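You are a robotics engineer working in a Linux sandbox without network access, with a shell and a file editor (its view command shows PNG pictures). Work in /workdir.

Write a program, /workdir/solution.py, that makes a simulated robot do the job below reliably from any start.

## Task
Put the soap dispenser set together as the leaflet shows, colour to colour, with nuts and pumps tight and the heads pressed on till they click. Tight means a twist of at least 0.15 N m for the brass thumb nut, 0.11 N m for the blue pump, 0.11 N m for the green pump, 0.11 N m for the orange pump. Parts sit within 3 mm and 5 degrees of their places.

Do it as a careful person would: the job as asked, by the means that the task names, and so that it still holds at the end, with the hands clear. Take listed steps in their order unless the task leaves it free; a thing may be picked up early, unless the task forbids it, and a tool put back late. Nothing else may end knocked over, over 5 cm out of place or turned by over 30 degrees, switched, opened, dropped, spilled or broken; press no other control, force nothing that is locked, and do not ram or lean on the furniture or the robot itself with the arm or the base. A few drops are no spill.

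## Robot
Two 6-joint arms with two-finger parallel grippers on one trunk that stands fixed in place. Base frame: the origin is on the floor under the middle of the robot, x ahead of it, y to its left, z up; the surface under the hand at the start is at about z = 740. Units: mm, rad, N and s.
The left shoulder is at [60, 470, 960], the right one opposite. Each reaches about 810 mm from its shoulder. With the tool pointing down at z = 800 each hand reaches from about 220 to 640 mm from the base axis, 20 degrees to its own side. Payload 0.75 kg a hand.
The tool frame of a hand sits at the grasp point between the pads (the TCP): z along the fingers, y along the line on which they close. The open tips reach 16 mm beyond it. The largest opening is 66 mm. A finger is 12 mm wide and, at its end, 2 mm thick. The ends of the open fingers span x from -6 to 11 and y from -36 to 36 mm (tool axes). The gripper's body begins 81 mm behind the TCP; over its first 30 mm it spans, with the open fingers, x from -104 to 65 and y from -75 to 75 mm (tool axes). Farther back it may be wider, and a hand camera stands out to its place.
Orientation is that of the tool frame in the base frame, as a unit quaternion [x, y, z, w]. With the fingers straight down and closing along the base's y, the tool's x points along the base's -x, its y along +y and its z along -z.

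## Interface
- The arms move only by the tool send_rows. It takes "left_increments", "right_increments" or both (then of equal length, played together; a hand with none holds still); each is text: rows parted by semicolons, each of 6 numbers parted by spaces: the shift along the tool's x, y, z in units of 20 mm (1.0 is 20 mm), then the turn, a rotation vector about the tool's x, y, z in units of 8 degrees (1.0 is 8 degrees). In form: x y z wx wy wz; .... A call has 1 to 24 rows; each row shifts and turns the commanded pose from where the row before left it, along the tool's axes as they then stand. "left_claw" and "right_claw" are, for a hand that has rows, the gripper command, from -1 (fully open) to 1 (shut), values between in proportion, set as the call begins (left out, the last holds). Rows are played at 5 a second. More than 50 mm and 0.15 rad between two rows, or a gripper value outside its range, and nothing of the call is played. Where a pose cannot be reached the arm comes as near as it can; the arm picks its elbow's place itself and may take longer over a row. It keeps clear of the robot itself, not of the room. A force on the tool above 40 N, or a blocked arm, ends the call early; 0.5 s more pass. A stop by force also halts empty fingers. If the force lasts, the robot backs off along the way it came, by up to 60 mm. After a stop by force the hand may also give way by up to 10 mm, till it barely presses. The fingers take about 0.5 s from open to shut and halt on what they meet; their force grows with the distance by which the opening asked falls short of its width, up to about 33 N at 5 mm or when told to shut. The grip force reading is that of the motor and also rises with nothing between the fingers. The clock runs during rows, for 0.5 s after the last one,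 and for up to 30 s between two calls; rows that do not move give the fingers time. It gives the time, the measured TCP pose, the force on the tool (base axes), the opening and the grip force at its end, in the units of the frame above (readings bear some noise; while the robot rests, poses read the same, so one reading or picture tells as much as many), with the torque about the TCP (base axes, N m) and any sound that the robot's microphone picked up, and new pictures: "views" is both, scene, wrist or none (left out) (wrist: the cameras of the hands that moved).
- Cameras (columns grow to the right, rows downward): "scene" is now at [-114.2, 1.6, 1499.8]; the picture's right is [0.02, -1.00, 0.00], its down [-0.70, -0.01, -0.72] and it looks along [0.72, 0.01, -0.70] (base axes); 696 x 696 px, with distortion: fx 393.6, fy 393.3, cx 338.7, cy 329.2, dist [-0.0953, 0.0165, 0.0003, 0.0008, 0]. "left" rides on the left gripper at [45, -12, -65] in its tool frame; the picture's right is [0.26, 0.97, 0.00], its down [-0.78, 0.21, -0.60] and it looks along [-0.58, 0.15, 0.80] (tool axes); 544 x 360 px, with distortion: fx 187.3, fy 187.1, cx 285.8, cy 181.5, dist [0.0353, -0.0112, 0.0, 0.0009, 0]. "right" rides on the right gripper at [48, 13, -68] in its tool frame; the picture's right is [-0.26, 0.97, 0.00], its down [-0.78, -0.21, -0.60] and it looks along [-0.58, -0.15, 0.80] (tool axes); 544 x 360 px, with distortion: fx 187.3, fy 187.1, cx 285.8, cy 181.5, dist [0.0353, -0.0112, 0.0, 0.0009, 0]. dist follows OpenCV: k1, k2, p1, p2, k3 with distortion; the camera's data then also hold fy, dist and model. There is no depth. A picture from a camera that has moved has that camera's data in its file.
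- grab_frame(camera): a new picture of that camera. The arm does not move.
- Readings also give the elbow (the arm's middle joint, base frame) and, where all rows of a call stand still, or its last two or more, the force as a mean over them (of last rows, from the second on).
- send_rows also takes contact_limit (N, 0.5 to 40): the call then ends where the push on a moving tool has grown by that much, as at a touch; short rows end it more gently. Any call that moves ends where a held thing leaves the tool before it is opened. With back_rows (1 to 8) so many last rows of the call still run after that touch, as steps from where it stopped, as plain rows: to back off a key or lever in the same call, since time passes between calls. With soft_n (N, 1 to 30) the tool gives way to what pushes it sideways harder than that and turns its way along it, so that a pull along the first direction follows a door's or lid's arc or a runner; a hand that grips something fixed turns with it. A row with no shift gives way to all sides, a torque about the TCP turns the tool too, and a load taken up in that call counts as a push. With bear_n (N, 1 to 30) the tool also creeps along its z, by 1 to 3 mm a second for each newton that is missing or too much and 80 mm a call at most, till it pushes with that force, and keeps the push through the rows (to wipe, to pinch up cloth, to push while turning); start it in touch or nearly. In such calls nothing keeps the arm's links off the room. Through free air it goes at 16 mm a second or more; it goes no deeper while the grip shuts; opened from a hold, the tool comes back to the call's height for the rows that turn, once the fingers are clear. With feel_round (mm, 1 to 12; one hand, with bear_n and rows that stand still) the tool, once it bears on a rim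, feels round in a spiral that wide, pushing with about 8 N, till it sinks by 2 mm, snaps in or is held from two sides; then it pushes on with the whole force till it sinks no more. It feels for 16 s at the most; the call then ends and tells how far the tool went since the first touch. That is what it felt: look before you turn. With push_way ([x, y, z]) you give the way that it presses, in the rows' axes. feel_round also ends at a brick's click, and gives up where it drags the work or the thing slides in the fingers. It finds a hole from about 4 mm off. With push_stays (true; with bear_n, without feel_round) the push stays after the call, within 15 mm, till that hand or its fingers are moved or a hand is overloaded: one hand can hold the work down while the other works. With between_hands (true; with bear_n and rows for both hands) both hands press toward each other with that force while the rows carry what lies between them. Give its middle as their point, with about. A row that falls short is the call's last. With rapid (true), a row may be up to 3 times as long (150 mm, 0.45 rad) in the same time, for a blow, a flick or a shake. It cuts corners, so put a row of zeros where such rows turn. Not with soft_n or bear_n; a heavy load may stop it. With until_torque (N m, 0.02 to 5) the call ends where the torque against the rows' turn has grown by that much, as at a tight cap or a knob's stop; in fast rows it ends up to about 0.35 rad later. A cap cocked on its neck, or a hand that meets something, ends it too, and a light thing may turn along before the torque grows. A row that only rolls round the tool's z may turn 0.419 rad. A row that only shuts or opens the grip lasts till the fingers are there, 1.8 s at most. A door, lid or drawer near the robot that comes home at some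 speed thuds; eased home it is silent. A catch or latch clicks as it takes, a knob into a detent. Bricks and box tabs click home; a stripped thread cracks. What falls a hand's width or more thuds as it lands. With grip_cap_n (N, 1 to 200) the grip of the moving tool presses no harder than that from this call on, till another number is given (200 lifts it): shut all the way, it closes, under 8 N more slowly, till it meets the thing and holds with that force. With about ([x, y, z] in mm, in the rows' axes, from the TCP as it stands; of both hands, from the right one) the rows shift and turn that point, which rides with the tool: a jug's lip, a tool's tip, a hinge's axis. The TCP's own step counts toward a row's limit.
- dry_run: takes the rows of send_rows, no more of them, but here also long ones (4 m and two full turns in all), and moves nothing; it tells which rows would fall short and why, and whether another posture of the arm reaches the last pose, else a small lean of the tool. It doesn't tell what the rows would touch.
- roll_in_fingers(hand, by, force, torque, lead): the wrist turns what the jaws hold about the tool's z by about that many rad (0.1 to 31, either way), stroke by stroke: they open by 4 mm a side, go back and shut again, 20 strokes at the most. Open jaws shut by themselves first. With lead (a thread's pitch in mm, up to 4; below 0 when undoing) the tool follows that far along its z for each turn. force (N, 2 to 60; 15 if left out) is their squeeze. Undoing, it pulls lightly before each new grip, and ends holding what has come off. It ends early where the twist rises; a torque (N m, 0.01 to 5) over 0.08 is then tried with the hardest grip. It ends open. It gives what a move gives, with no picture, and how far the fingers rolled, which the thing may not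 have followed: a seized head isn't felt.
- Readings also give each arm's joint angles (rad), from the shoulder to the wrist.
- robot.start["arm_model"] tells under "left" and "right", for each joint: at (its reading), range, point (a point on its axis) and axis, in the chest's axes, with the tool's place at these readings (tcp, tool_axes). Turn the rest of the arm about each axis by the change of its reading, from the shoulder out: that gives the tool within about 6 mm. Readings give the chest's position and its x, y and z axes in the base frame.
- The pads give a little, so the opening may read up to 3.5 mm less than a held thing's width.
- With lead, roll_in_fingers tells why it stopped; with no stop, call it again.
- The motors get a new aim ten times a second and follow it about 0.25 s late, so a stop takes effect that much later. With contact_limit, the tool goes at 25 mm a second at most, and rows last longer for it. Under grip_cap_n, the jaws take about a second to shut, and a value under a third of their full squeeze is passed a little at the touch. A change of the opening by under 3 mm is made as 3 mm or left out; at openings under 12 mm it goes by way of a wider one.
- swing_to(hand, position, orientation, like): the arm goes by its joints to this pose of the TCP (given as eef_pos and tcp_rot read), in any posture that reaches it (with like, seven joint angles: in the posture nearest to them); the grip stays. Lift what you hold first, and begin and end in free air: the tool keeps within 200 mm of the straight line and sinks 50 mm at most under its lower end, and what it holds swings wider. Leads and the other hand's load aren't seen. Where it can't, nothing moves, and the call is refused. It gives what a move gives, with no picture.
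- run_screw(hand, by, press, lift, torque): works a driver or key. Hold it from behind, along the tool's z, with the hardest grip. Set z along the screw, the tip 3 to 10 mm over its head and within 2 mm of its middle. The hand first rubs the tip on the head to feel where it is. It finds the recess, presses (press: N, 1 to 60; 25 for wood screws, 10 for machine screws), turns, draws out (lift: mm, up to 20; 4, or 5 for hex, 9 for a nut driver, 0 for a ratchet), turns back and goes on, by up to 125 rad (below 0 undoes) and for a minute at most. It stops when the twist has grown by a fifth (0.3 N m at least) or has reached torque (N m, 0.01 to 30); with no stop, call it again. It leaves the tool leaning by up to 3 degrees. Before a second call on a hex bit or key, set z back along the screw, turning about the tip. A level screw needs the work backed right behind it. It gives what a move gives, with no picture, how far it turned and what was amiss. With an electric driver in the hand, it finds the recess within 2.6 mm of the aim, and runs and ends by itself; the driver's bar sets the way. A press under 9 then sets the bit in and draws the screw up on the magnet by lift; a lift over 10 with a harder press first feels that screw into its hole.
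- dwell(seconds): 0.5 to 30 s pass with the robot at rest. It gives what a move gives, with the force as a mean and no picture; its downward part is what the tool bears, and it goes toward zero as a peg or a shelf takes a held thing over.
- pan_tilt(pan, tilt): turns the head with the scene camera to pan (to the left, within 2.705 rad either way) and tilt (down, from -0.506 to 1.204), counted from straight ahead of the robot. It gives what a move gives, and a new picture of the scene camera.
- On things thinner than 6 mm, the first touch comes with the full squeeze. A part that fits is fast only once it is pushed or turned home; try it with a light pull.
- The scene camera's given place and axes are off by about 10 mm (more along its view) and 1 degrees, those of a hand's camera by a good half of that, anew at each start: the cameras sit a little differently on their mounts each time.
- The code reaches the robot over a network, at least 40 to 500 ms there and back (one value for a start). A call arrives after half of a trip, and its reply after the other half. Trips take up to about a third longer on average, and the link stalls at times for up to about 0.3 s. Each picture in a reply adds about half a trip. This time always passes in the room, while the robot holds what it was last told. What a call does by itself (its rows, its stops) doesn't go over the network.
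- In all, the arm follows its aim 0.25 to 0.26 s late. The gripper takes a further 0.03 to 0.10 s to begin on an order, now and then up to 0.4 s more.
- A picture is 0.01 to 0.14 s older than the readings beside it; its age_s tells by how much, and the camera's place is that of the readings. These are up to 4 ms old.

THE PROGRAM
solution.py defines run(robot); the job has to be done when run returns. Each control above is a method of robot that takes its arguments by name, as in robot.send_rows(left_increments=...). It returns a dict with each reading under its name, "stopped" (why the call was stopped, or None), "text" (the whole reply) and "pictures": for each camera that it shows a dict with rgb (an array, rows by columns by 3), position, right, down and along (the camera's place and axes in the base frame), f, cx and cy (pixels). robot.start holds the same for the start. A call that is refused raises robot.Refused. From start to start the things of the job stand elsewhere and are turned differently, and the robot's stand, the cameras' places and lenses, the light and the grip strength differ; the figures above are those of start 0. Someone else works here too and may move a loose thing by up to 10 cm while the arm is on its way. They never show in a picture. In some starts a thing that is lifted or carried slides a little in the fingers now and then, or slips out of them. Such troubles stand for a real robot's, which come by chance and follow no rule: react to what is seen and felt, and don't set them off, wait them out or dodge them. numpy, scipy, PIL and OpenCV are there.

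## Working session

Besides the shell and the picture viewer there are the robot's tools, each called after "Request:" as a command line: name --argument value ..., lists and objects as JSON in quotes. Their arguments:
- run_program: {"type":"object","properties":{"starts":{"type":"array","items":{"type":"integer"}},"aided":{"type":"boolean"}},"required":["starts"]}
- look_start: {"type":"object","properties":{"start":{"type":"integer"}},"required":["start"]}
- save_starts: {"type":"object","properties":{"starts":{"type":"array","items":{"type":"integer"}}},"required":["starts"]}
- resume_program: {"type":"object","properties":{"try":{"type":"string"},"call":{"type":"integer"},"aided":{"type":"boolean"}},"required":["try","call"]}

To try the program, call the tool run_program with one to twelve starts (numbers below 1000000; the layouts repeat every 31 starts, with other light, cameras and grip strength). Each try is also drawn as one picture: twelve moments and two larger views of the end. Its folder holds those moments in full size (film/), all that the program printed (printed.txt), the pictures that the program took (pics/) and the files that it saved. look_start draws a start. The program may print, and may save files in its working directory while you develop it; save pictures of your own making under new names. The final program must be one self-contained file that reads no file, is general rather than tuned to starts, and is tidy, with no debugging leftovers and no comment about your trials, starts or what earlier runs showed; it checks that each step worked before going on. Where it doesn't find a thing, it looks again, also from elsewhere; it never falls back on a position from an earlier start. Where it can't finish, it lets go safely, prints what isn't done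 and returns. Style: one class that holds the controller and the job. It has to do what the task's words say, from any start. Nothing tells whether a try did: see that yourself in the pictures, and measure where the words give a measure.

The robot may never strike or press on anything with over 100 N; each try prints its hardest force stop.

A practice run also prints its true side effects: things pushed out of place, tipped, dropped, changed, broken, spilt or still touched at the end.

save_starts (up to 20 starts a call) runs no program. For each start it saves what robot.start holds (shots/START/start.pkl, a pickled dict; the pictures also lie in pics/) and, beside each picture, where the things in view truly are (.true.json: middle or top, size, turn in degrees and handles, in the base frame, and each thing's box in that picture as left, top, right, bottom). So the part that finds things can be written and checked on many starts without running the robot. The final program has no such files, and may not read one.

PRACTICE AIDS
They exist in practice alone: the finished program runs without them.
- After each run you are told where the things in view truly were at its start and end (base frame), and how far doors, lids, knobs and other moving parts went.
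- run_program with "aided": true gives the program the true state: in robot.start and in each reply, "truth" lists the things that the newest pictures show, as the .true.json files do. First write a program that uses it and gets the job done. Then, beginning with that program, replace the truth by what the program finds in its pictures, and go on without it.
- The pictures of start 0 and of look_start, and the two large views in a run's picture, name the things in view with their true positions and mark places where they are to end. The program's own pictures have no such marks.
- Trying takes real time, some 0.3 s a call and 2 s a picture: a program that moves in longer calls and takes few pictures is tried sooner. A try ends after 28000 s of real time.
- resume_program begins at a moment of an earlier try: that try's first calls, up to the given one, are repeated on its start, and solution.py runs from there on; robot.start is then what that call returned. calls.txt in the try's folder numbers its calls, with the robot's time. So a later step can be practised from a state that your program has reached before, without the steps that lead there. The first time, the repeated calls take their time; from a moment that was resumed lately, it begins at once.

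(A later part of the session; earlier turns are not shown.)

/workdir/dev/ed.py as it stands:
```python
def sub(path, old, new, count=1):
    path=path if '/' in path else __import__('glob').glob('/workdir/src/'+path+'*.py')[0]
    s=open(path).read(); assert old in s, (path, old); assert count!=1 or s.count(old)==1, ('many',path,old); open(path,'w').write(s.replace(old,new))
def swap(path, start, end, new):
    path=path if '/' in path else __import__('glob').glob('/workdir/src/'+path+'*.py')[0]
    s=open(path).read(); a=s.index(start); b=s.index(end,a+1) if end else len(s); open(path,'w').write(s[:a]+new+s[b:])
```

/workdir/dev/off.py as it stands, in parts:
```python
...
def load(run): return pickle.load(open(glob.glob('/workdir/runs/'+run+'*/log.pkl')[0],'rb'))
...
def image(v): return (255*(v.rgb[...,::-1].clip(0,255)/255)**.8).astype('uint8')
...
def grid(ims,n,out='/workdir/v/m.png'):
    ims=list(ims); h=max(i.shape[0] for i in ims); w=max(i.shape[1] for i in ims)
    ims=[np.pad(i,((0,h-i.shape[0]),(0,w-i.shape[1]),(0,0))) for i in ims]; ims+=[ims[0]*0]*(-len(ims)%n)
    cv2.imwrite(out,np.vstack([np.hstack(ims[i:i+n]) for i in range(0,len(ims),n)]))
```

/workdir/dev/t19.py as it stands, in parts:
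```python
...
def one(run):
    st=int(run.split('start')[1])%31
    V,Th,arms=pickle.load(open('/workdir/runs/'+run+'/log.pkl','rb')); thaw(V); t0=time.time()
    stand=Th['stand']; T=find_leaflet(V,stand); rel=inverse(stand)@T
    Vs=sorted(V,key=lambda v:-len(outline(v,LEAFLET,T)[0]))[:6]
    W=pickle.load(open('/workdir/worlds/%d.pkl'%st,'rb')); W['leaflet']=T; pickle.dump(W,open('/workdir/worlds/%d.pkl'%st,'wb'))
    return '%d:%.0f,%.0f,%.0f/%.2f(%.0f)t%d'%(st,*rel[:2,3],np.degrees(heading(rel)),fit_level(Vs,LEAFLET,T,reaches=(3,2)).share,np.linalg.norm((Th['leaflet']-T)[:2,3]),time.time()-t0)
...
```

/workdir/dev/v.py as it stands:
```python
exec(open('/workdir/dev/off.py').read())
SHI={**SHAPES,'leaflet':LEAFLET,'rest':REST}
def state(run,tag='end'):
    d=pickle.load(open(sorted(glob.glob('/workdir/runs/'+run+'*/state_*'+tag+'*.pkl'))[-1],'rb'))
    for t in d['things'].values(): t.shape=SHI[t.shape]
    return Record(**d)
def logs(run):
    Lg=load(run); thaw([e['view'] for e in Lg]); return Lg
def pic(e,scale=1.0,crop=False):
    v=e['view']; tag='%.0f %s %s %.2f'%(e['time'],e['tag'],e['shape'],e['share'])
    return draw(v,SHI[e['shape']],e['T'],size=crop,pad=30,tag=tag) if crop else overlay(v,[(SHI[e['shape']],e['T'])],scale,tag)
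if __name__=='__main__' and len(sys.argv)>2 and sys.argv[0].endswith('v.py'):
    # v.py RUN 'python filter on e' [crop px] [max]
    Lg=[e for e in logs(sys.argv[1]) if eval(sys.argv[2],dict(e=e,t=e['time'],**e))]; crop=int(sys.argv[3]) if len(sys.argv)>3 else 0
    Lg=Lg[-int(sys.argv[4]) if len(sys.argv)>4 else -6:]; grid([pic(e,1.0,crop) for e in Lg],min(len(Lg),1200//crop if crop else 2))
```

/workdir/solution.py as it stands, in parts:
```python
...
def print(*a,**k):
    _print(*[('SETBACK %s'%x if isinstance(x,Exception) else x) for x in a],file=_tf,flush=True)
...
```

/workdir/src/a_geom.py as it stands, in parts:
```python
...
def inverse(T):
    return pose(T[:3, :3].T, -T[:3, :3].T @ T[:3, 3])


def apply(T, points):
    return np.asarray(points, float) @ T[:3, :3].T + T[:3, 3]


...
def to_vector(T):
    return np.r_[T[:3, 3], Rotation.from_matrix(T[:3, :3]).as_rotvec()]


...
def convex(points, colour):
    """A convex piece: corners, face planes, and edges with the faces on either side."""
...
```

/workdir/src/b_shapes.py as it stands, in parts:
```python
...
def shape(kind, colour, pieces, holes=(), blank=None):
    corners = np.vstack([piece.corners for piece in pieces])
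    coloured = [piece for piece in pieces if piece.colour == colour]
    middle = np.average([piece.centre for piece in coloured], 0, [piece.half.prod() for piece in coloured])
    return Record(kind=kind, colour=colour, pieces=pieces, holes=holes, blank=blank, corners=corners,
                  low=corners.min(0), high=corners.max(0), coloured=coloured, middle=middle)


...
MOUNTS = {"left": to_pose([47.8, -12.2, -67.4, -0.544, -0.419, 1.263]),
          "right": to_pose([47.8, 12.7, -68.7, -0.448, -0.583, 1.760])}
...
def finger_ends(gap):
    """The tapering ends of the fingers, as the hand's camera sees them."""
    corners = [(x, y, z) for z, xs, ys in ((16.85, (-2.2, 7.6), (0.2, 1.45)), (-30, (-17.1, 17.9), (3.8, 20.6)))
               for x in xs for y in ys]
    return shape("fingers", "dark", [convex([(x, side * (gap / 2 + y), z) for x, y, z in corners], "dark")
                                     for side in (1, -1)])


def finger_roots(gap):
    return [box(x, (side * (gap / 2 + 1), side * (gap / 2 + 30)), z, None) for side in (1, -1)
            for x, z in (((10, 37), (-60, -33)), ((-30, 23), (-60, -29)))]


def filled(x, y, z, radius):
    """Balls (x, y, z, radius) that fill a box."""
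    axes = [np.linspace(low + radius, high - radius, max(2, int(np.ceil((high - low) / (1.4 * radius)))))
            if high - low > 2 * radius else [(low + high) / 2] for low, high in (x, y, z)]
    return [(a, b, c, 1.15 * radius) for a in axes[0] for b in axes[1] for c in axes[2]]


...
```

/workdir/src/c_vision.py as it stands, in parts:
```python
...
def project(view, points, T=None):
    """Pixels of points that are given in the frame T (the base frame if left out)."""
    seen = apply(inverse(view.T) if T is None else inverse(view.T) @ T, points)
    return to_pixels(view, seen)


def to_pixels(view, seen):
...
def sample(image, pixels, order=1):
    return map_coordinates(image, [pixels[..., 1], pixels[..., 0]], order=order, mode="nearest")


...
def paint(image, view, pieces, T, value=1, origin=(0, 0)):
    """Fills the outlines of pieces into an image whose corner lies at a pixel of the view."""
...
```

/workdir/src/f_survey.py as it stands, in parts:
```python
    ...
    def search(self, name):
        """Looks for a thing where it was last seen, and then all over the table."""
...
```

View /workdir/v/m.png

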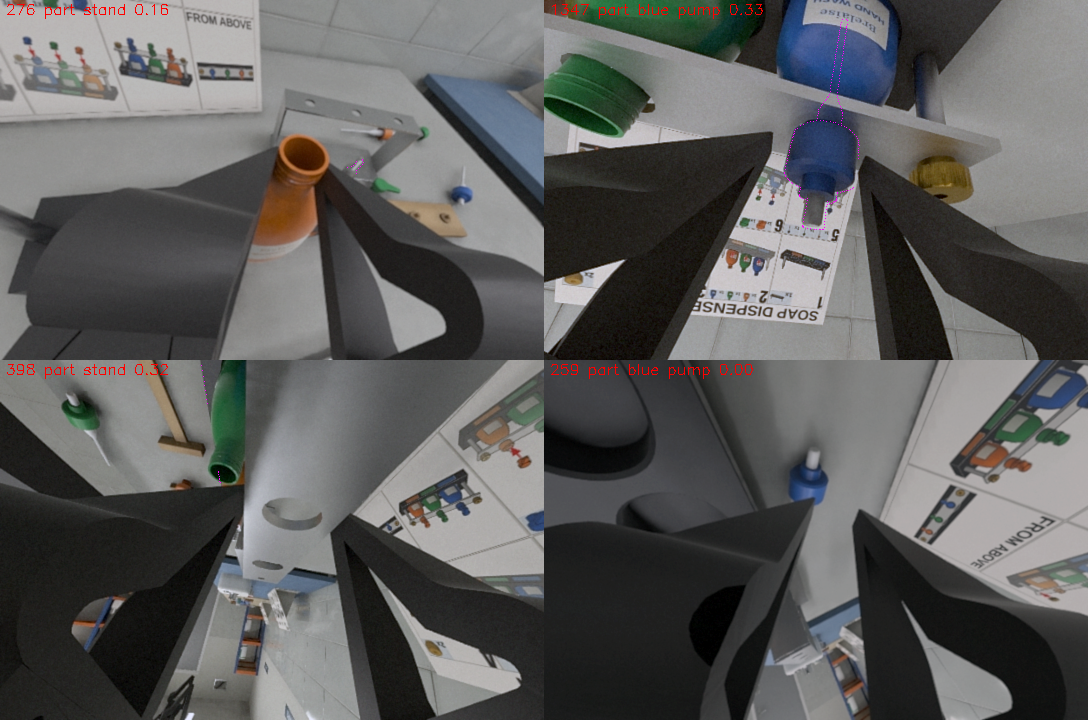

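```bash
cd /workdir && awk '$1>=245 && $1<=262' runs/049_start33/trace.txt | cut -c1-140; awk '$1>=1995 && $1<=2265' runs/049_start33/trace.txt | cut -c1-150 | grep -v 'refit stand'; grep -n -A1 -E 'PRESS' runs/049_start33/trace.txt | head; awk '$1>=1964 && $1<=2080' runs/049_start37/trace.txt | cut -c1-140 | grep -v 'refit stand'
```

```text
 259  refit blue pump 0.00/0.0 d [0. 0. 0.] err [-0.8  1.4 -0.5] l89/88
 259 RECOVER
2020   refit orange pump 0.90/-0.2 d [ 0.6  1.3 -0.7] err [ 0.3  1.7 -1. ] l0/0
2020 TIGHTEN orange pump
2020  REACH_FOR orange pump right c11 w30 tilt30 e1.27 turn-113
2026   refit orange pump 0.86/0.1 d [ 0.4 -2.6 -1.7] err [-0.1  2.9 -2.9] l0/0
2028   refit orange pump 0.91/0.0 d [-0.1 -1.5  1. ] err [-0.4  2.4 -2.1] l0/0
2040  turn -27/-113 0.06 gap 29.8/9 [-1.  1. 86.] yaw 91.0 tilt 1 stand [468.0, 50.0] -90.0 87.0
2050  turn -4/-46 0.15 gap 29.6/13 [-2.  1. 86.] yaw 87.0 tilt 1 stand [468.0, 50.0] -90.0 84.0
2054  turn 4/4  gap 41.8/0 [-2.  1. 86.] yaw 88.0 tilt 1 stand [468.0, 50.0] -90.0 84.0
2061  turn -6/-46 0.15 gap 29.6/13 [-2.  2. 86.] yaw 88.0 tilt 2 stand [468.0, 50.0] -90.0 84.0
2063  turn 6/6  gap 29.6/12 [ 0.  1. 86.] yaw 93.0 tilt 1 stand [468.0, 50.0] -90.0 90.0
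2066  LEAVE right orange pump
2070   refit orange pump 0.88/-0.1 d [ 2.3 -0.3 -1. ] err [-1.2  2.  -1.6] l1/0
2070 DONE orange pump [ 1.  1. 86.] yaw 94.0 tilt 0 stand [468.0, 50.0] -90.0 real 2165
2070 REACH_FOR blue head right c5 w26 tilt50 e2.34
2081  refit blue head 0.81/-0.4 d [ 0.3 -2.8 -0.6] err [ 1.6 -1.4  2.2] l0/0
2084  refit blue head 0.85/-0.2 d [-0.2  0.6 -0.6] err [ 1.4 -0.8  1.6] l0/0
2084  refit peg board 0.92/-0.9 d [ 0.5  1.5 -0.4] err [ 0.3  1.7 -0.4] l0/0
2090 grip 0.64/-0.1 gap 24.6 d [0.5 0.5 0.3] [ 0. -1.  1.] err [ 1.4 -1.5  0.2] l1/0
2093 grip 0.78/-0.0 gap 24.6 d [-0.1  0.1  0. ] [ 0. -0.  0.] err [ 1.4 -1.5  0.5] l1/0
2093 SEAT blue head right c4 w26 tilt49 e0.79
2104  grip 0.82/0.2 gap 24.6 d [-0.1 -0.3  0.3] [ 0.  0. -0.] err [-2.5  0.7 -1.5] l0/1
2104  refit blue pump 0.80/-0.2 d [-1.7  0.5 -0.4] err [-2.9  1.  -2.1] l0/0
2107  grip 0.84/0.2 gap 24.6 d [ 0.  0. -0.] [ 0. -0. -0.] err [-2.6  0.4 -1.6] l0/1
2107  refit blue pump 0.83/-0.3 d [1.9 1.2 0.2] err [-2.8  0.7 -2. ] l0/0
2111  peck [ 0.7 -0.5  3.3]
2114  peck [ 1.  -0.3  3.8]
2118  peck [ 0.6 -2.4  1.9]
2122  peck [ 1.1 -1.   1.5]
2127  LEAVE right blue head
2131   refit blue head 0.89/-0.1 d [ 0.9 -0.2  2.4] err [-3.6  0.3 -1. ] l0/1
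2131 PRESS_ON blue head
2131  REACH_FOR blue head left c2 w26 tilt0 e1.08 turn120
2140   refit blue head 0.78/0.3 d [ 0.2 -1.1 -1.9] err [-2.1  0.1 -2.6] l0/1
2142   refit blue head 0.83/0.2 d [ 0.  -0.2  0.5] err [-2.1  0.1 -2.2] l0/1
2148  grip 0.65/0.6 gap 24.6 d [-0.1  0.3 -1.2] [-0.  0. -1.] err [-1.5  0.5 -1.4] l0/0
2152  turn 120/120  gap 24.6/33 [-10.  -3. 162.] yaw 0.0 tilt 1 stand [468.0, 50.0] -90.0 -85.0
2153  grip 0.70/0.4 gap 24.6 d [ 0.1  0.1 -0. ] [ 0.  0. -0.] err [-0.7  0.8 -2. ] l1/1
2153  PRESS left 23
2159  LEAVE left blue head
2163   refit blue head 0.77/0.6 d [-1.5 -0.2 -1.1] err [-0.6  1.  -2.9] l1/1
2163 DONE blue head [-13.   0. 153.] yaw 0.0 tilt 1 stand [468.0, 50.0] -90.0 real 2265
2163 REACH_FOR green head right c6 w26 tilt40 e1.54
2175  refit green head 0.80/0.1 d [ 0.3  1.3 -0.5] err [0.1 2.7 0.4] l0/0
2178  refit green head 0.85/-0.0 d [-0.1 -0.4 -0.1] err [0.1 2.3 0.4] l1/0
2178  refit peg board 0.94/-0.3 d [ 0.5 -1.5 -1.3] err [ 0.8  0.2 -1.8] l0/0
2178  refit pump holder 0.78/-0.4 d [-0.4  1.6 -0.4] err [2.  0.9 0.9] l0/0
2182 grip 0.68/0.1 gap 24.6 d [ 0.   0.4 -0. ] [ 1. -0.  0.] err [ 0.6  2.5 -0.5] l1/0
2187 grip 0.86/0.3 gap 24.6 d [ 0.1  0.2 -0. ] [ 1.  0. -0.] err [0.4 2.8 0.1] l2/0
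2187 SEAT green head right c2 w26 tilt40 e1.15
2193  grip 0.87/0.3 gap 24.6 d [0.  0.  0.1] [-0.  0. -0.] err [-2.1  0.8 -1.6] l0/2
2193  refit green pump 0.86/-0.1 d [-0.3  0.5 -2.1] err [-2.3  1.4 -1.5] l0/0
2196  grip 0.87/0.3 gap 24.6 d [ 0.1  0.  -0.1] [-0. -0. -0.] err [-2.5  0.5 -0.4] l0/2
2196  refit green pump 0.89/-0.3 d [1.2 0.8 0.1] err [-2.   1.6 -1.6] l0/0
2200  peck [1.7 0.4 4.2]
2204  peck [0.9 2.  3.8]
2208  peck [ 2.1 -0.6  4.4]
2210  grip 0.85/0.3 gap 24.6 d [ 0.  -0.1  0.1] [-0.  3.  0.] err [-3.   0.7 -0.6] l3/3
2210  refit green pump 0.66/-0.3 d [ 0.1 -0.4 -0.1] err [-1.9  3.6 -1.7] l0/0
2214  peck [2.8 2.8 5.5]
2218  peck [1.1 0.3 3. ]
2222  peck [ 5.3 -0.8  5.4]
2224  grip 0.85/0.3 gap 24.6 d [ 0.1  0.2 -0.4] [ 1.  2. -1.] err [-2.4  1.2 -0.9] l2/1
2224  refit green pump 0.66/-0.1 d [-0.3 -0.7 -0.2] err [-1.2  1.2 -2. ] l0/0
2228  peck [2.7 2.7 6.1]
2232  peck [ 0.5 -1.3  4.4]
2236  peck [4.1 2.4 5.8]
2238  grip 0.86/0.3 gap 24.6 d [ 0.   0.1 -0.1] [-0.  0. -0.] err [-3.   0.6 -0.6] l0/2
2238  refit green pump 0.69/-0.6 d [-0.8 -0.1  0.8] err [-2.4  0.7 -0.9] l0/0
2242  peck [-0.6  1.9  3.6]
2246  peck [2.8 0.1 3.4]
2249  peck [3.4 4.1 5.6]
2252  grip 0.86/0.3 gap 24.6 d [-0.   0.   0.2] [0. 0. 0.] err [-2.3  1.2 -0.8] l0/2
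2252  refit green pump 0.84/-0.3 d [ 0.3  0.4 -0.5] err [-2.   1.2 -1.7] l0/0
2256  peck [-1.4 -0.2  3.5]
2259  peck [7.2 0.9 5.8]
2263  peck [1.9 2.5 3.3]
2265 RECOVER
353:2131 PRESS_ON blue head
354-2131  REACH_FOR blue head left c2 w26 tilt0 e1.08 turn120
--
363:2153  PRESS left 23
364-     ! heard: snap
1964  refit blue head 0.73/-0.5 d [ 2.6 -1.4 -0.3] err [3.  3.4 1.4] l1/0
1966 RECOVER
1972 REACH_FOR blue head right c6 w26 tilt51 e1.59
1984  refit blue head 0.57/-0.5 d [ 0.4  0.3 -0.5] err [3.5 3.7 0.9] l1/0
1986  refit blue head 0.58/-0.7 d [-0.  -0.5  0. ] err [3.4 3.2 0.9] l1/0
1986  refit peg board 0.83/-1.3 d [ 1.5 -0.1 -0.3] err [3.4 4.5 0.3] l0/0
1994 grip 0.41/0.1 gap 24.5 d [ 0.2 -0.3 -0. ] [1. 0. 0.] err [ 3.8  4.  -0.2] l1/1
2000 grip 0.74/0.3 gap 24.5 d [ 0.1 -0.2 -0.3] [ 0.  0. -0.] err [ 3.6  4.8 -0.3] l0/1
2000 SEAT blue head right c2 w26 tilt50 e1.08
2007  grip 0.79/0.1 gap 24.5 d [-0.2  0.1  0.4] [ 0. -0.  0.] err [1.6 7.3 0.8] l1/1
2007  refit blue pump 0.83/0.1 d [ 3.2 -4.2  0.7] err [ 1.   7.3 -1.2] l0/0
2010  grip 0.80/0.1 gap 24.5 d [ 0.  -0.   0.1] [ 0. -0.  0.] err [1.1 7.7 0.6] l0/1
2010  refit blue pump 0.88/-0.4 d [-0.7 -0.9  1.5] err [0.3 6.5 0.3] l0/0
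2014  peck [1.2 0.4 5.5]
2018  peck [1.4 0.2 5.7]
2022  peck [ 0.7 -1.   5.4]
2024  grip 0.79/0.1 gap 24.1 d [-0.   0.  -0.1] [-0. -1.  0.] err [2.  6.7 0.3] l1/1
2024  refit blue pump 0.64/-0.3 d [-0.2 -0.2 -0.1] err [2.2 8.3 0.2] l0/0
2028  peck [2.7 2.  6.3]
2032  peck [-0.3  0.4  5.8]
2036  peck [1.9 0.7 5.8]
2038  grip 0.79/0.1 gap 24.1 d [-0.  0. -0.] [ 0. -1.  0.] err [ 1.1  7.4 -0. ] l1/1
2038  refit blue pump 0.71/-0.2 d [-0.6 -0.8 -0.8] err [ 1.4  7.4 -0.6] l0/0
2042  peck [1.5 2.3 6. ]
2046  peck [-1.7 -0.3  8.2]
2050  peck [2.1 2.1 5.5]
2052  grip 0.78/0.0 gap 24.1 d [-0.  -0.1  0.2] [-0.  1. -0.] err [1.2 7.6 0.7] l2/3
2052  refit blue pump 0.70/0.0 d [ 0.1  0.2 -0.3] err [ 0.5  7.5 -3.9] l0/1
2056  peck [-0.6  0.8  7.8]
2060  peck [ 2.5 -2.   8. ]
2064  peck [2.  2.2 6.1]
2066  grip 0.77/0.0 gap 24.1 d [-0.   0.1  0.1] [-0.  0. -0.] err [1.4 7.6 0.3] l0/2
2066  refit blue pump 0.60/-0.5 d [-3.5  2.4 -0.1] err [0.2 5.7 0.4] l0/0
2070  peck [-1.1 -0.5  6.6]
2074  peck [ 4.5 -1.3  6.9]
2078  peck [-1.2  3.8  6.6]
2080 RECOVER
```

```bash
cd /workdir && awk '$1>=835 && $1<=948' runs/049_start38/trace.txt | cut -c1-130 ; for s in 40 37 33 34 38 43 32; do echo "== $s"; awk '/ SEAT /{printf "\n%s %s %s %s: ",$3,$4,$5,$8} /peck/{gsub(/[][]/,""); printf "(%s %s %s) ",$3,$4,$5}' runs/049_start$s/trace.txt | grep -v head | cut -c1-190; done
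```

```text
 836 grip 0.00/0.0 gap 24.7 d [ 0. -0.  0.] [0. 0. 0.] err [-2.2 -0.4 -1.7] l0/0
 836 SEAT right nut left c1 w24 tilt45 e1.06
 842  grip 0.00/0.0 gap 24.7 d [ 0. -0.  0.] [0. 0. 0.] err [-5.3  1.1  3.2] l0/1
 842  refit stand 0.36/1.2 d [ 1.8 -0.3 -0.1] err [-2.3 -1.2 -0. ] l0/0
 845  grip 0.09/-0.1 gap 24.7 d [ 0. -0.  0.] [0. 0. 0.] err [-5.6  0.7  3. ] l0/1
 845  refit stand 0.52/0.7 d [-4.3 -0.5  2.1] err [-6.6 -1.4  2.1] l0/0
 849  peck [ 1.7 -1.7  6. ]
 853  peck [ 1.3 -0.8  6. ]
 856  peck [ 2.  -1.2  5.7]
 858  grip 0.00/0.0 gap 24.3 d [ 0. -0.  0.] [0. 0. 0.] err [-5.   1.1  2.5] l0/1
 858  refit stand 0.53/0.3 d [-0.5  0.1  0.5] err [-7.1 -1.3  2.6] l0/0
 862  peck [ 1.8 -0.9  5.2]
 866  peck [ 0.2 -2.6  4.9]
 870  peck [ 2.1 -2.4  4.7]
 872  grip 0.00/0.0 gap 24.3 d [ 0. -0.  0.] [0. 0. 0.] err [-5.7  0.8  2.2] l0/5
 872  refit stand 0.52/1.4 d [ 5.6  0.5 -1.8] err [-1.5 -1.2  0.8] l0/0
 876  peck [ 1.5 -1.   7.1]
 880  peck [ 1.4 -3.4  6.9]
 884  peck [ 2.4 -1.8  6.6]
 886  grip 0.00/0.0 gap 23.6 d [ 0. -0.  0.] [0. 0. 0.] err [-5.6  0.4  2.3] l0/12
 886  refit stand 0.54/1.4 d [ 0.3 -0.  -0.1] err [-1.2 -1.2  0.7] l0/0
 890  peck [-1.2 -3.   6.3]
 894  peck [ 0.9 -4.6  6.3]
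 897  peck [-0.6 -2.1  6.3]
 899  grip 0.00/0.0 gap 23.6 d [ 0. -0.  0.] [0. 0. 0.] err [-5.   0.5  2.5] l0/14
 899  refit stand 0.57/1.4 d [ 0.2 -0.  -0.1] err [-1.  -1.2  0.6] l0/0
 904  peck [-0.2 -3.6  6.1]
 907  peck [ 3.9 -3.   5.8]
 911  peck [-2.2 -1.   5.1]
 912 RECOVER
 914 SEAT right nut left c4 w24 tilt45 e1.04
 916  grip 0.00/0.0 gap 23.6 d [ 0. -0.  0.] [0. 0. 0.] err [-5.1  1.2  2. ] l0/14
 916  refit stand 0.22/0.8 d [0. 0. 0.] err [-1.  -1.2  0.6] l0/0
 916  PEEK left stand
 919   grip 0.00/0.0 gap 23.6 d [ 0. -0.  0.] [0. 0. 0.] err [-4.5  1.7  3. ] l0/14
 922  refit stand 0.46/-0.5 d [-3.3 -0.4  1.8] err [-4.2 -1.3  2.4] l0/0
 924  grip 0.00/0.0 gap 23.6 d [ 0. -0.  0.] [0. 0. 0.] err [-5.2  0.2  2.3] l0/14
 924  refit stand 0.49/-0.4 d [ 0.4 -0.1 -0.3] err [-3.8 -1.4  2.1] l0/0
 929  peck [ 0.3 -1.2  2.6]
 933  peck [ 0.8 -1.6  3. ]
 936  peck [ 1.6 -2.6  3.9]
 940  peck [ 2.4 -4.7  3.5]
 942  LEAVE left right nut
 946   refit stand 0.41/0.3 d [-1.  -0.1 -2.6] err [-4.8 -1.9 -0.5] l0/0
 946   refit right nut 0.00/0.0 d [0. 0. 0.] err [-67.  142.6 119.8] l0/180
 946 RECOVER
 948  SEARCH stand
== 40

orange bottle left tilt30: (1.5 -0.1 6.1) 
green bottle left tilt14: (-0.8 -0.2 5.) 
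blue bottle left tilt9: (-0.1 0.3 4.3) 
neck bar left tilt9: (2.7 -0.7 9.7) (3.5 -0.5 12.8) (3.6 -0.6 12.9) (3. -1.6 13.) (-0.1 0.8 4.9) 
left nut left tilt12: (-0.3 0.5 -0.6) 
right nut right tilt30: (0.6 1.1 4.4) (0.3 0.2 1.2) 
blue pump left tilt72: (-0.6 -0.3 92.4) (-0.3 0.1 3.4) 
== 37

orange bottle left tilt42: (1.4 0.3 6.4) 
green bottle left tilt31: (0.1 -0.2 5.1) 
blue bottle left tilt10: (-1. 0.6 4.9) 
neck bar left tilt30: (0.5 0.4 4.) 
left nut left tilt41: (-0.5 0.1 0.4) 
right nut left tilt50: (0.4 -1.3 5.4) (0.3 0.2 3.4) (1. -2.1 4.9) (-0.2 1.6 -0.5) 
blue pump right tilt72: (-1.3 0.8 92.3) (0.4 -0.6 2.8) 
green pump right tilt73: (0.2 -0.5 91.5) (2.7 -1.2 8.1) (2. -0.1 8.2) (0.4 -2.5 1.9) 
orange pump right tilt72: (-0.5 -0.8 91.4) (-0.1 -1.6 2.3) 
== 33

orange bottle left tilt31: (2.9 -3.4 16.5) (-0.9 0.7 5.9) 
green bottle left tilt21: (0.4 0.9 4.9) 
blue bottle left tilt11: (-0.4 0.4 5.8) 
neck bar left tilt19: (0.4 -0.3 4.5) 
left nut left tilt11: (0.5 0.6 -0.1) 
right nut left tilt46: (0.4 -1.2 4.1) (-0.2 0.1 1.8) 
blue pump left tilt72: (-1.7 -1.3 91.8) (-0.1 0.1 2.9) 
green pump right tilt35: (-0.6 -0.8 89.3) (0.3 -0.3 6.) (-0.5 -0.4 4.2) 
orange pump right tilt73: (-0.9 -1.7 93.1) (0.7 -1.3 1.7) 
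== 34

orange bottle left tilt38: (1.1 0.7 5.) 
green bottle left tilt29: (2.3 0.4 6.1) 
blue bottle left tilt9: (0.3 0.5 5.7) 
neck bar left tilt30: 
neck bar left tilt30: 
neck bar left tilt30: (2.7 -3.6 18.8) (1.6 -0.7 9.9) (2.4 -7.2 21.7) (0.3 -0.6 4.9) 
left nut left tilt33: (1.8 -1.8 5.5) (0.6 -0.3 4.1) (0.4 -0.9 4.) (-0. 0.4 -0.3) 
right nut right tilt11: (-0.6 0.7 1.2) 
blue pump left tilt73: (-0.3 0.7 92.3) (-1.5 0.1 0.3) 
green pump left tilt72: (0.4 0.5 92.2) (0.2 0.5 1.1) 
== 38

orange bottle left tilt34: (-0.1 0.5 4.5) 
green bottle left tilt40: (0.9 0.6 5.6) 
blue bottle left tilt12: (0.1 0.3 5.5) 
neck bar left tilt15: (1.5 0.3 6.1) 
left nut left tilt10: (1. 0.6 -0.1) 
right nut left tilt45: (1.7 -1.7 6.) (1.3 -0.8 6.) (2. -1.2 5.7) (1.8 -0.9 5.2) (0.2 -2.6 4.9) (2.1 -2.4 4.7) (1.5 -1. 7.1) (1.4 -3.4 6.9) (2.4 -1.8 6.6) (-1.2 -3. 6.3) (0.9 -4.6 6.3) (-0.6 
right nut left tilt45: (0.3 -1.2 2.6) (0.8 -1.6 3.) (1.6 -2.6 3.9) (2.4 -4.7 3.5) 
== 43

orange bottle left tilt33: (3.2 -3.2 12.6) (3. -3.5 15.2) (4. -6.2 14.3) 
green bottle left tilt11: (0.5 0.9 5.1) 
blue bottle left tilt10: (-0.6 0.6 5.1) 
neck bar left tilt9: (-0.9 -0.5 4.1) 
left nut left tilt12: (-0.6 1.1 -0.3) 
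right nut right tilt18: (2.4 2.3 7.2) (-1.3 0.2 1.2) 
blue pump right tilt66: 
blue pump right tilt67: 
blue pump right tilt67: 
blue pump right tilt67: 
blue pump right tilt67: 
blue pump right tilt67: 
blue pump right tilt67: 
== 32

orange bottle left tilt20: (0.9 -0. 6.) 
green bottle left tilt20: (-0. 0.3 5.9) 
blue bottle left tilt12: (3.3 -1.4 14.7) (8.4 -5.8 18.4) (9.9 -5.6 18.6) (1. -1.2 6.) 
neck bar left tilt9: (-0.1 -0.1 4.7) (0.7 -0.8 3.2) (0.6 -0.8 3.1) (0.7 -0.9 3.1) 
left nut left tilt12: (1.2 -0.5 2.8) (1.5 -0.5 2.3) (1.5 -0.5 2.2) 
right nut left tilt31: (1.7 -1.8 6.7) (0.9 -1.7 6.8) (1.1 -2.8 6.6) (2.1 -2.1 6.8) (-0.5 -1.2 6.3) (2.2 -2.8 6.5) (1.1 -1.3 6.9) (0.6 -3.1 6.9) (2.2 -2. 6.7) (-0.8 -1.7 6.8) (0.9 -4.2 6.9) (
blue pump left tilt72: 
blue pump left tilt72: 
blue pump left tilt72: 
blue pump left tilt72: (-0.4 -0.6 91.4) (2.5 -1.6 9.6) (1.8 -0.3 9.1) (2.1 -1.2 9.2) (3.2 -0.4 10.) (0.7 -0.8 9.7) (2.2 -0.3 2.2) 
green pump right tilt72: (0. -0.4 90.7) (1. -0.5 3.6) 
orange pump right tilt73: (0.7 -0.7 91.8) (0.7 -0.9 2.1) 
```

```bash
cd /workdir && grep -l feel_round dev/*.py runs/*/solution.py 2>/dev/null | head; awk '$1>=812 && $1<=837' runs/049_start38/trace.txt | cut -c1-130; python - <<'E'
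exec(open('/workdir/dev/v.py').read().split("if __name__")[0])
ims=[]
for r,t,s in (('049_start38',842,'nut'),('049_start38',845,'nut'),('049_start38',1039,'blue pump'),('049_start38',1120,'blue head')):
    e=[e for e in logs(r) if s in e['shape'] and abs(e['time']-t)<1.5]
    if e: ims.append(pic(e[-1]))
    else: print('none',r)
grid(ims,2)
E
grep -E 'refit blue (pump|head) 0.[0-3]' runs/049_start38/trace.txt
```

```text
 820  refit right nut 0.83/-0.1 d [-2.9  0.1 -0.4] err [-3.9  0.1  0.1] l0/0
 820 REACH_FOR right nut left c3 w24 tilt45 e1.18
 825  refit right nut 0.83/-0.0 d [ 1.9 -1.4  0.1] err [-2.1 -1.3  0.2] l0/0
 827  refit right nut 0.87/0.1 d [-0.4  0.3 -0.5] err [-2.5 -0.9 -0.3] l0/0
 831 grip 0.00/0.0 gap 24.7 d [ 0. -0.  0.] [0. 0. 0.] err [-3.4 -0.9 -1.2] l1/0
 836 grip 0.00/0.0 gap 24.7 d [ 0. -0.  0.] [0. 0. 0.] err [-2.2 -0.4 -1.7] l0/0
 836 SEAT right nut left c1 w24 tilt45 e1.06
1039   refit blue pump 0.01/0.1 d [0. 0. 0.] err [ 3.  40.3 -1.9] l88/81
1068   refit blue head 0.00/0.0 d [0. 0. 0.] err [-4.  -1.7 -0.6] l0/0
1082   refit blue head 0.00/0.0 d [0. 0. 0.] err [-4.  -1.7 -0.6] l0/0
1120   refit blue head 0.17/-0.2 d [0. 0. 0.] err [-8.   7.3  2.4] l0/29
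```

View /workdir/v/m.png

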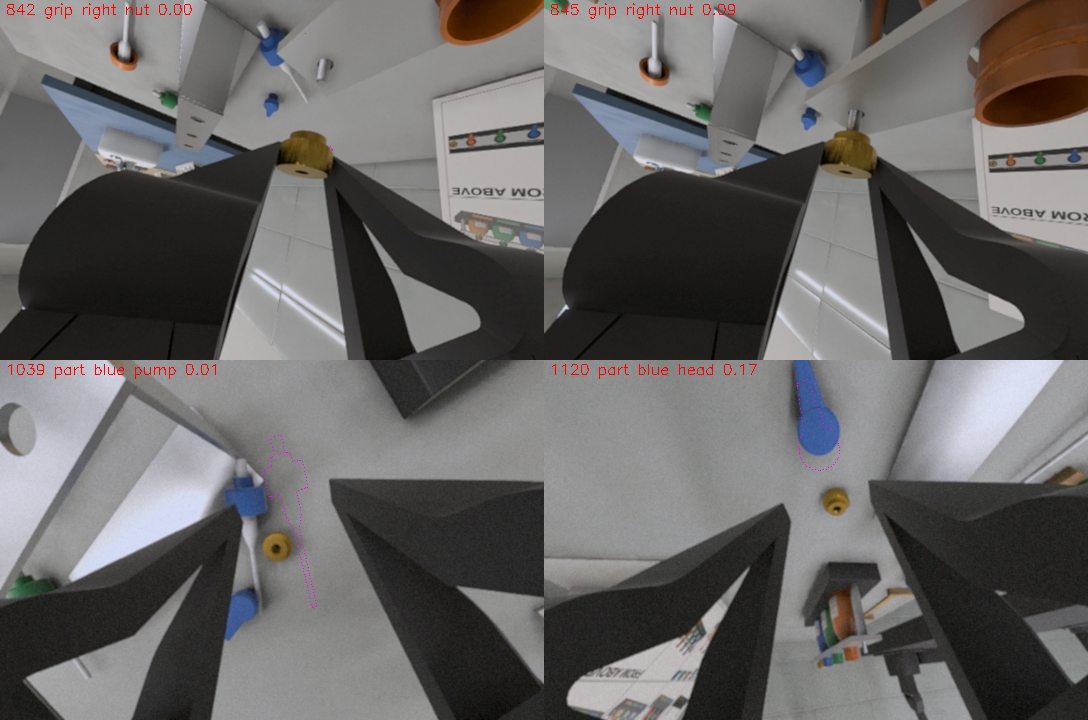

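```bash
cd /workdir && python - <<'E'
exec(open('/workdir/dev/v.py').read().split("if __name__")[0])
ims=[]
for r,t,s in (('049_start38',842,'nut'),('049_start33',259,'blue pump')):
    e=[e for e in logs(r) if s in e['shape'] and abs(e['time']-t)<1.5][-1]; v=e['view']
    im=image(v); im[v.hidden>0,2]=200; p=project(v,apply(e['T'],SHI[e['shape']].corners)).astype(int)
    for q in p: cv2.circle(im,tuple(map(int,q)),0,(0,255,0),-1)
    ims.append(im); st=state(r); print(to_vector(inverse(MOUNTS[v.hand])@st.arms[v.hand].mount),v.hand,v.K,v.lens)
grid(ims,2)
E
```

```text
[-8.41 -0.31  1.44  0.    0.   -0.01] left [[187.3   0.  285.8]
 [  0.  187.1 181.5]
 [  0.    0.    1. ]] [ 0.04 -0.01  0.    0.    0.  ]
[-2.16  1.2   5.84 -0.    0.01  0.  ] left [[187.3   0.  285.8]
 [  0.  187.1 181.5]
 [  0.    0.    1. ]] [ 0.04 -0.01  0.    0.    0.  ]
```

View /workdir/v/m.png

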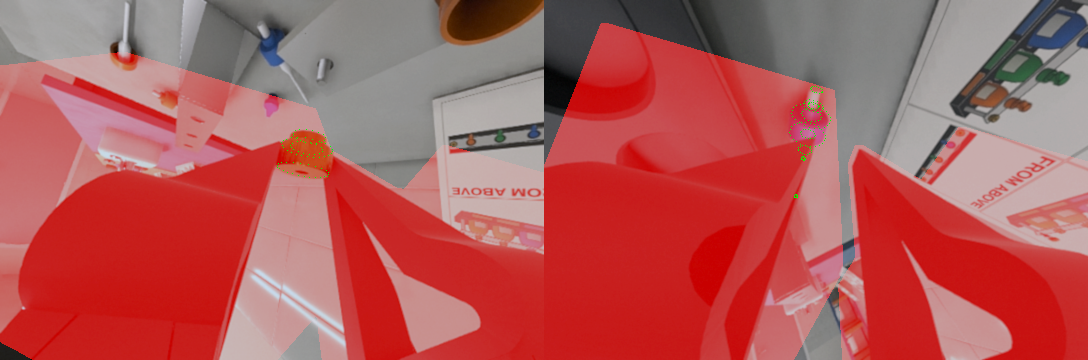

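```bash
cd /workdir && cat > dev/t26.py <<'E'
exec(open('/workdir/dev/v.py').read().split("if __name__")[0])
import re
S=[]
for d in sorted(glob.glob('/workdir/runs/04[79]_start*')):
    r=d.split('/')[-1]+'/..'*0
    gaps={int(l.split()[0]):float(re.search(r'gap ([\d.]+)',l).group(1)) for l in open(d+'/trace.txt') if ' grip ' in l and 'gap' in l}
    st=pickle.load(open(sorted(glob.glob(d+'/state_*end*'))[-1],'rb')); L=pickle.load(open(d+'/log.pkl','rb')); seen={}
    for e in L:
        t=int(round(e['time'])); k=(e['view'].hand,round(gaps.get(t,0)/3))
        if t in gaps and seen.get(k,0)<4:
            seen[k]=seen.get(k,0)+1; v=e['view']; v.T=st['arms'][v.hand].mount; S.append((v,gaps[t],r))
print(len(S),sorted({round(g) for v,g,r in S}))
pickle.dump(S,open('/tmp/S.pkl','wb'))
xs,ys,zs=np.arange(-30,42,1.),np.arange(0,40,1.),np.arange(-66,-20,1.)
G=np.stack(np.meshgrid(xs,ys,zs,indexing='ij'),-1); free=np.zeros(G.shape[:3]); 
for v,g,r in S:
    bright=cv2.erode((cv2.GaussianBlur(v.rgb.astype('float32').mean(2),(0,0),1)>105).astype('uint8'),np.ones((5,5),'uint8'))
    for side in (1,-1):
        P=G*[1,side,1]+[0,side*g/2,0]; seen=apply(inverse(v.T),P); px=to_pixels(v,seen)
        ok=(seen[...,2]>3)&(px>0).all(-1)&(px<[543,359]).all(-1)&(np.hypot(seen[...,0],seen[...,1])<1.9*seen[...,2])
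        free+=ok*sample(bright,px,0)
ims=[]
for y in (1,3,5,8,12,16,20,25,30,35):
    im=cv2.resize(np.clip(free[:,y].T*40,0,255).astype('uint8'),None,fx=3.3,fy=3.3,interpolation=0); im=cv2.cvtColor(im,cv2.COLOR_GRAY2BGR)
    for x0,x1,z0,z1 in ((10,37,-60,-33),(-30,23,-60,-29)): cv2.rectangle(im,(int((x0+30.5)*3.3),int((z0+66.5)*3.3)),(int((x1+30.5)*3.3),int((z1+66.5)*3.3)),(0,0,255))
    cv2.putText(im,str(y),(3,12),0,.5,(0,255,0)); ims.append(im)
grid(ims,5)
E
python dev/t26.py
```

```text
88 [3, 10, 19, 20, 21, 24, 25, 28, 29, 41]
```

View /workdir/v/m.png

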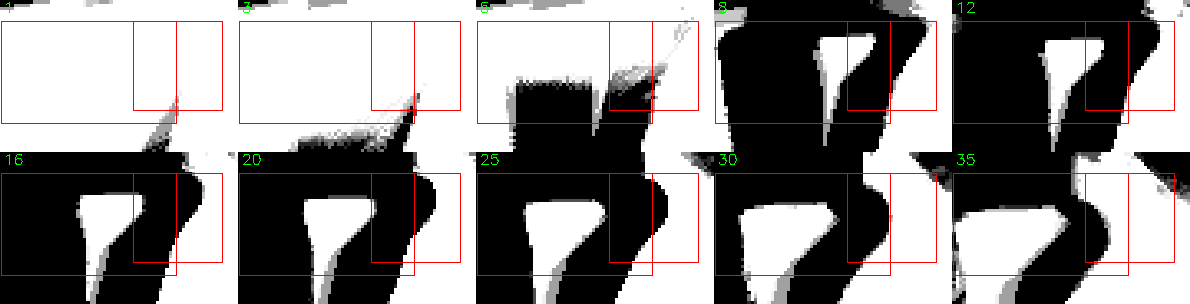

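```bash
cd /workdir && cat > /tmp/e4.py <<'E'
exec(open('/workdir/dev/ed.py').read())
swap('b_shapes','def finger_roots(gap):','def filled','''def finger_roots(gap):
    """The rest of the fingers, up to the rounded knuckles below the camera."""
    profiles = (((-22, -29), (20, -29), (27, -45), (-26, -45)),
                ((-26, -45), (27, -45), (34, -52), (35, -57), (32, -64), (-26, -64)))
    return [convex([(x - back, side * (gap / 2 + y), z) for x, z in profile for y, back in ((4.5, 0), (12, 0), (30, 7))], None)
            for profile in profiles for side in (1, -1)]


''')
E
python /tmp/e4.py; python - <<'E'
exec(open('/workdir/dev/v.py').read().split("if __name__")[0])
S=pickle.load(open('/tmp/S.pkl','rb')); S.sort(key=lambda s:s[1]); ims=[]
for v,g,r in [S[k] for k in np.linspace(0,len(S)-1,12).astype(int)]:
    h=np.zeros_like(v.hidden); paint(h,v,finger_ends(g).pieces+finger_roots(g),np.eye(4)); h=cv2.dilate(h,np.ones((7,7),'uint8'))
    im=image(v); im[h>0,2]=160; cv2.putText(im,'%s %s'%(g,r),(5,20),0,.7,(0,255,0)); ims.append(cv2.resize(im,None,fx=.55,fy=.55,interpolation=cv2.INTER_AREA))
grid(ims,4)
E
```

```text
(no output)
```

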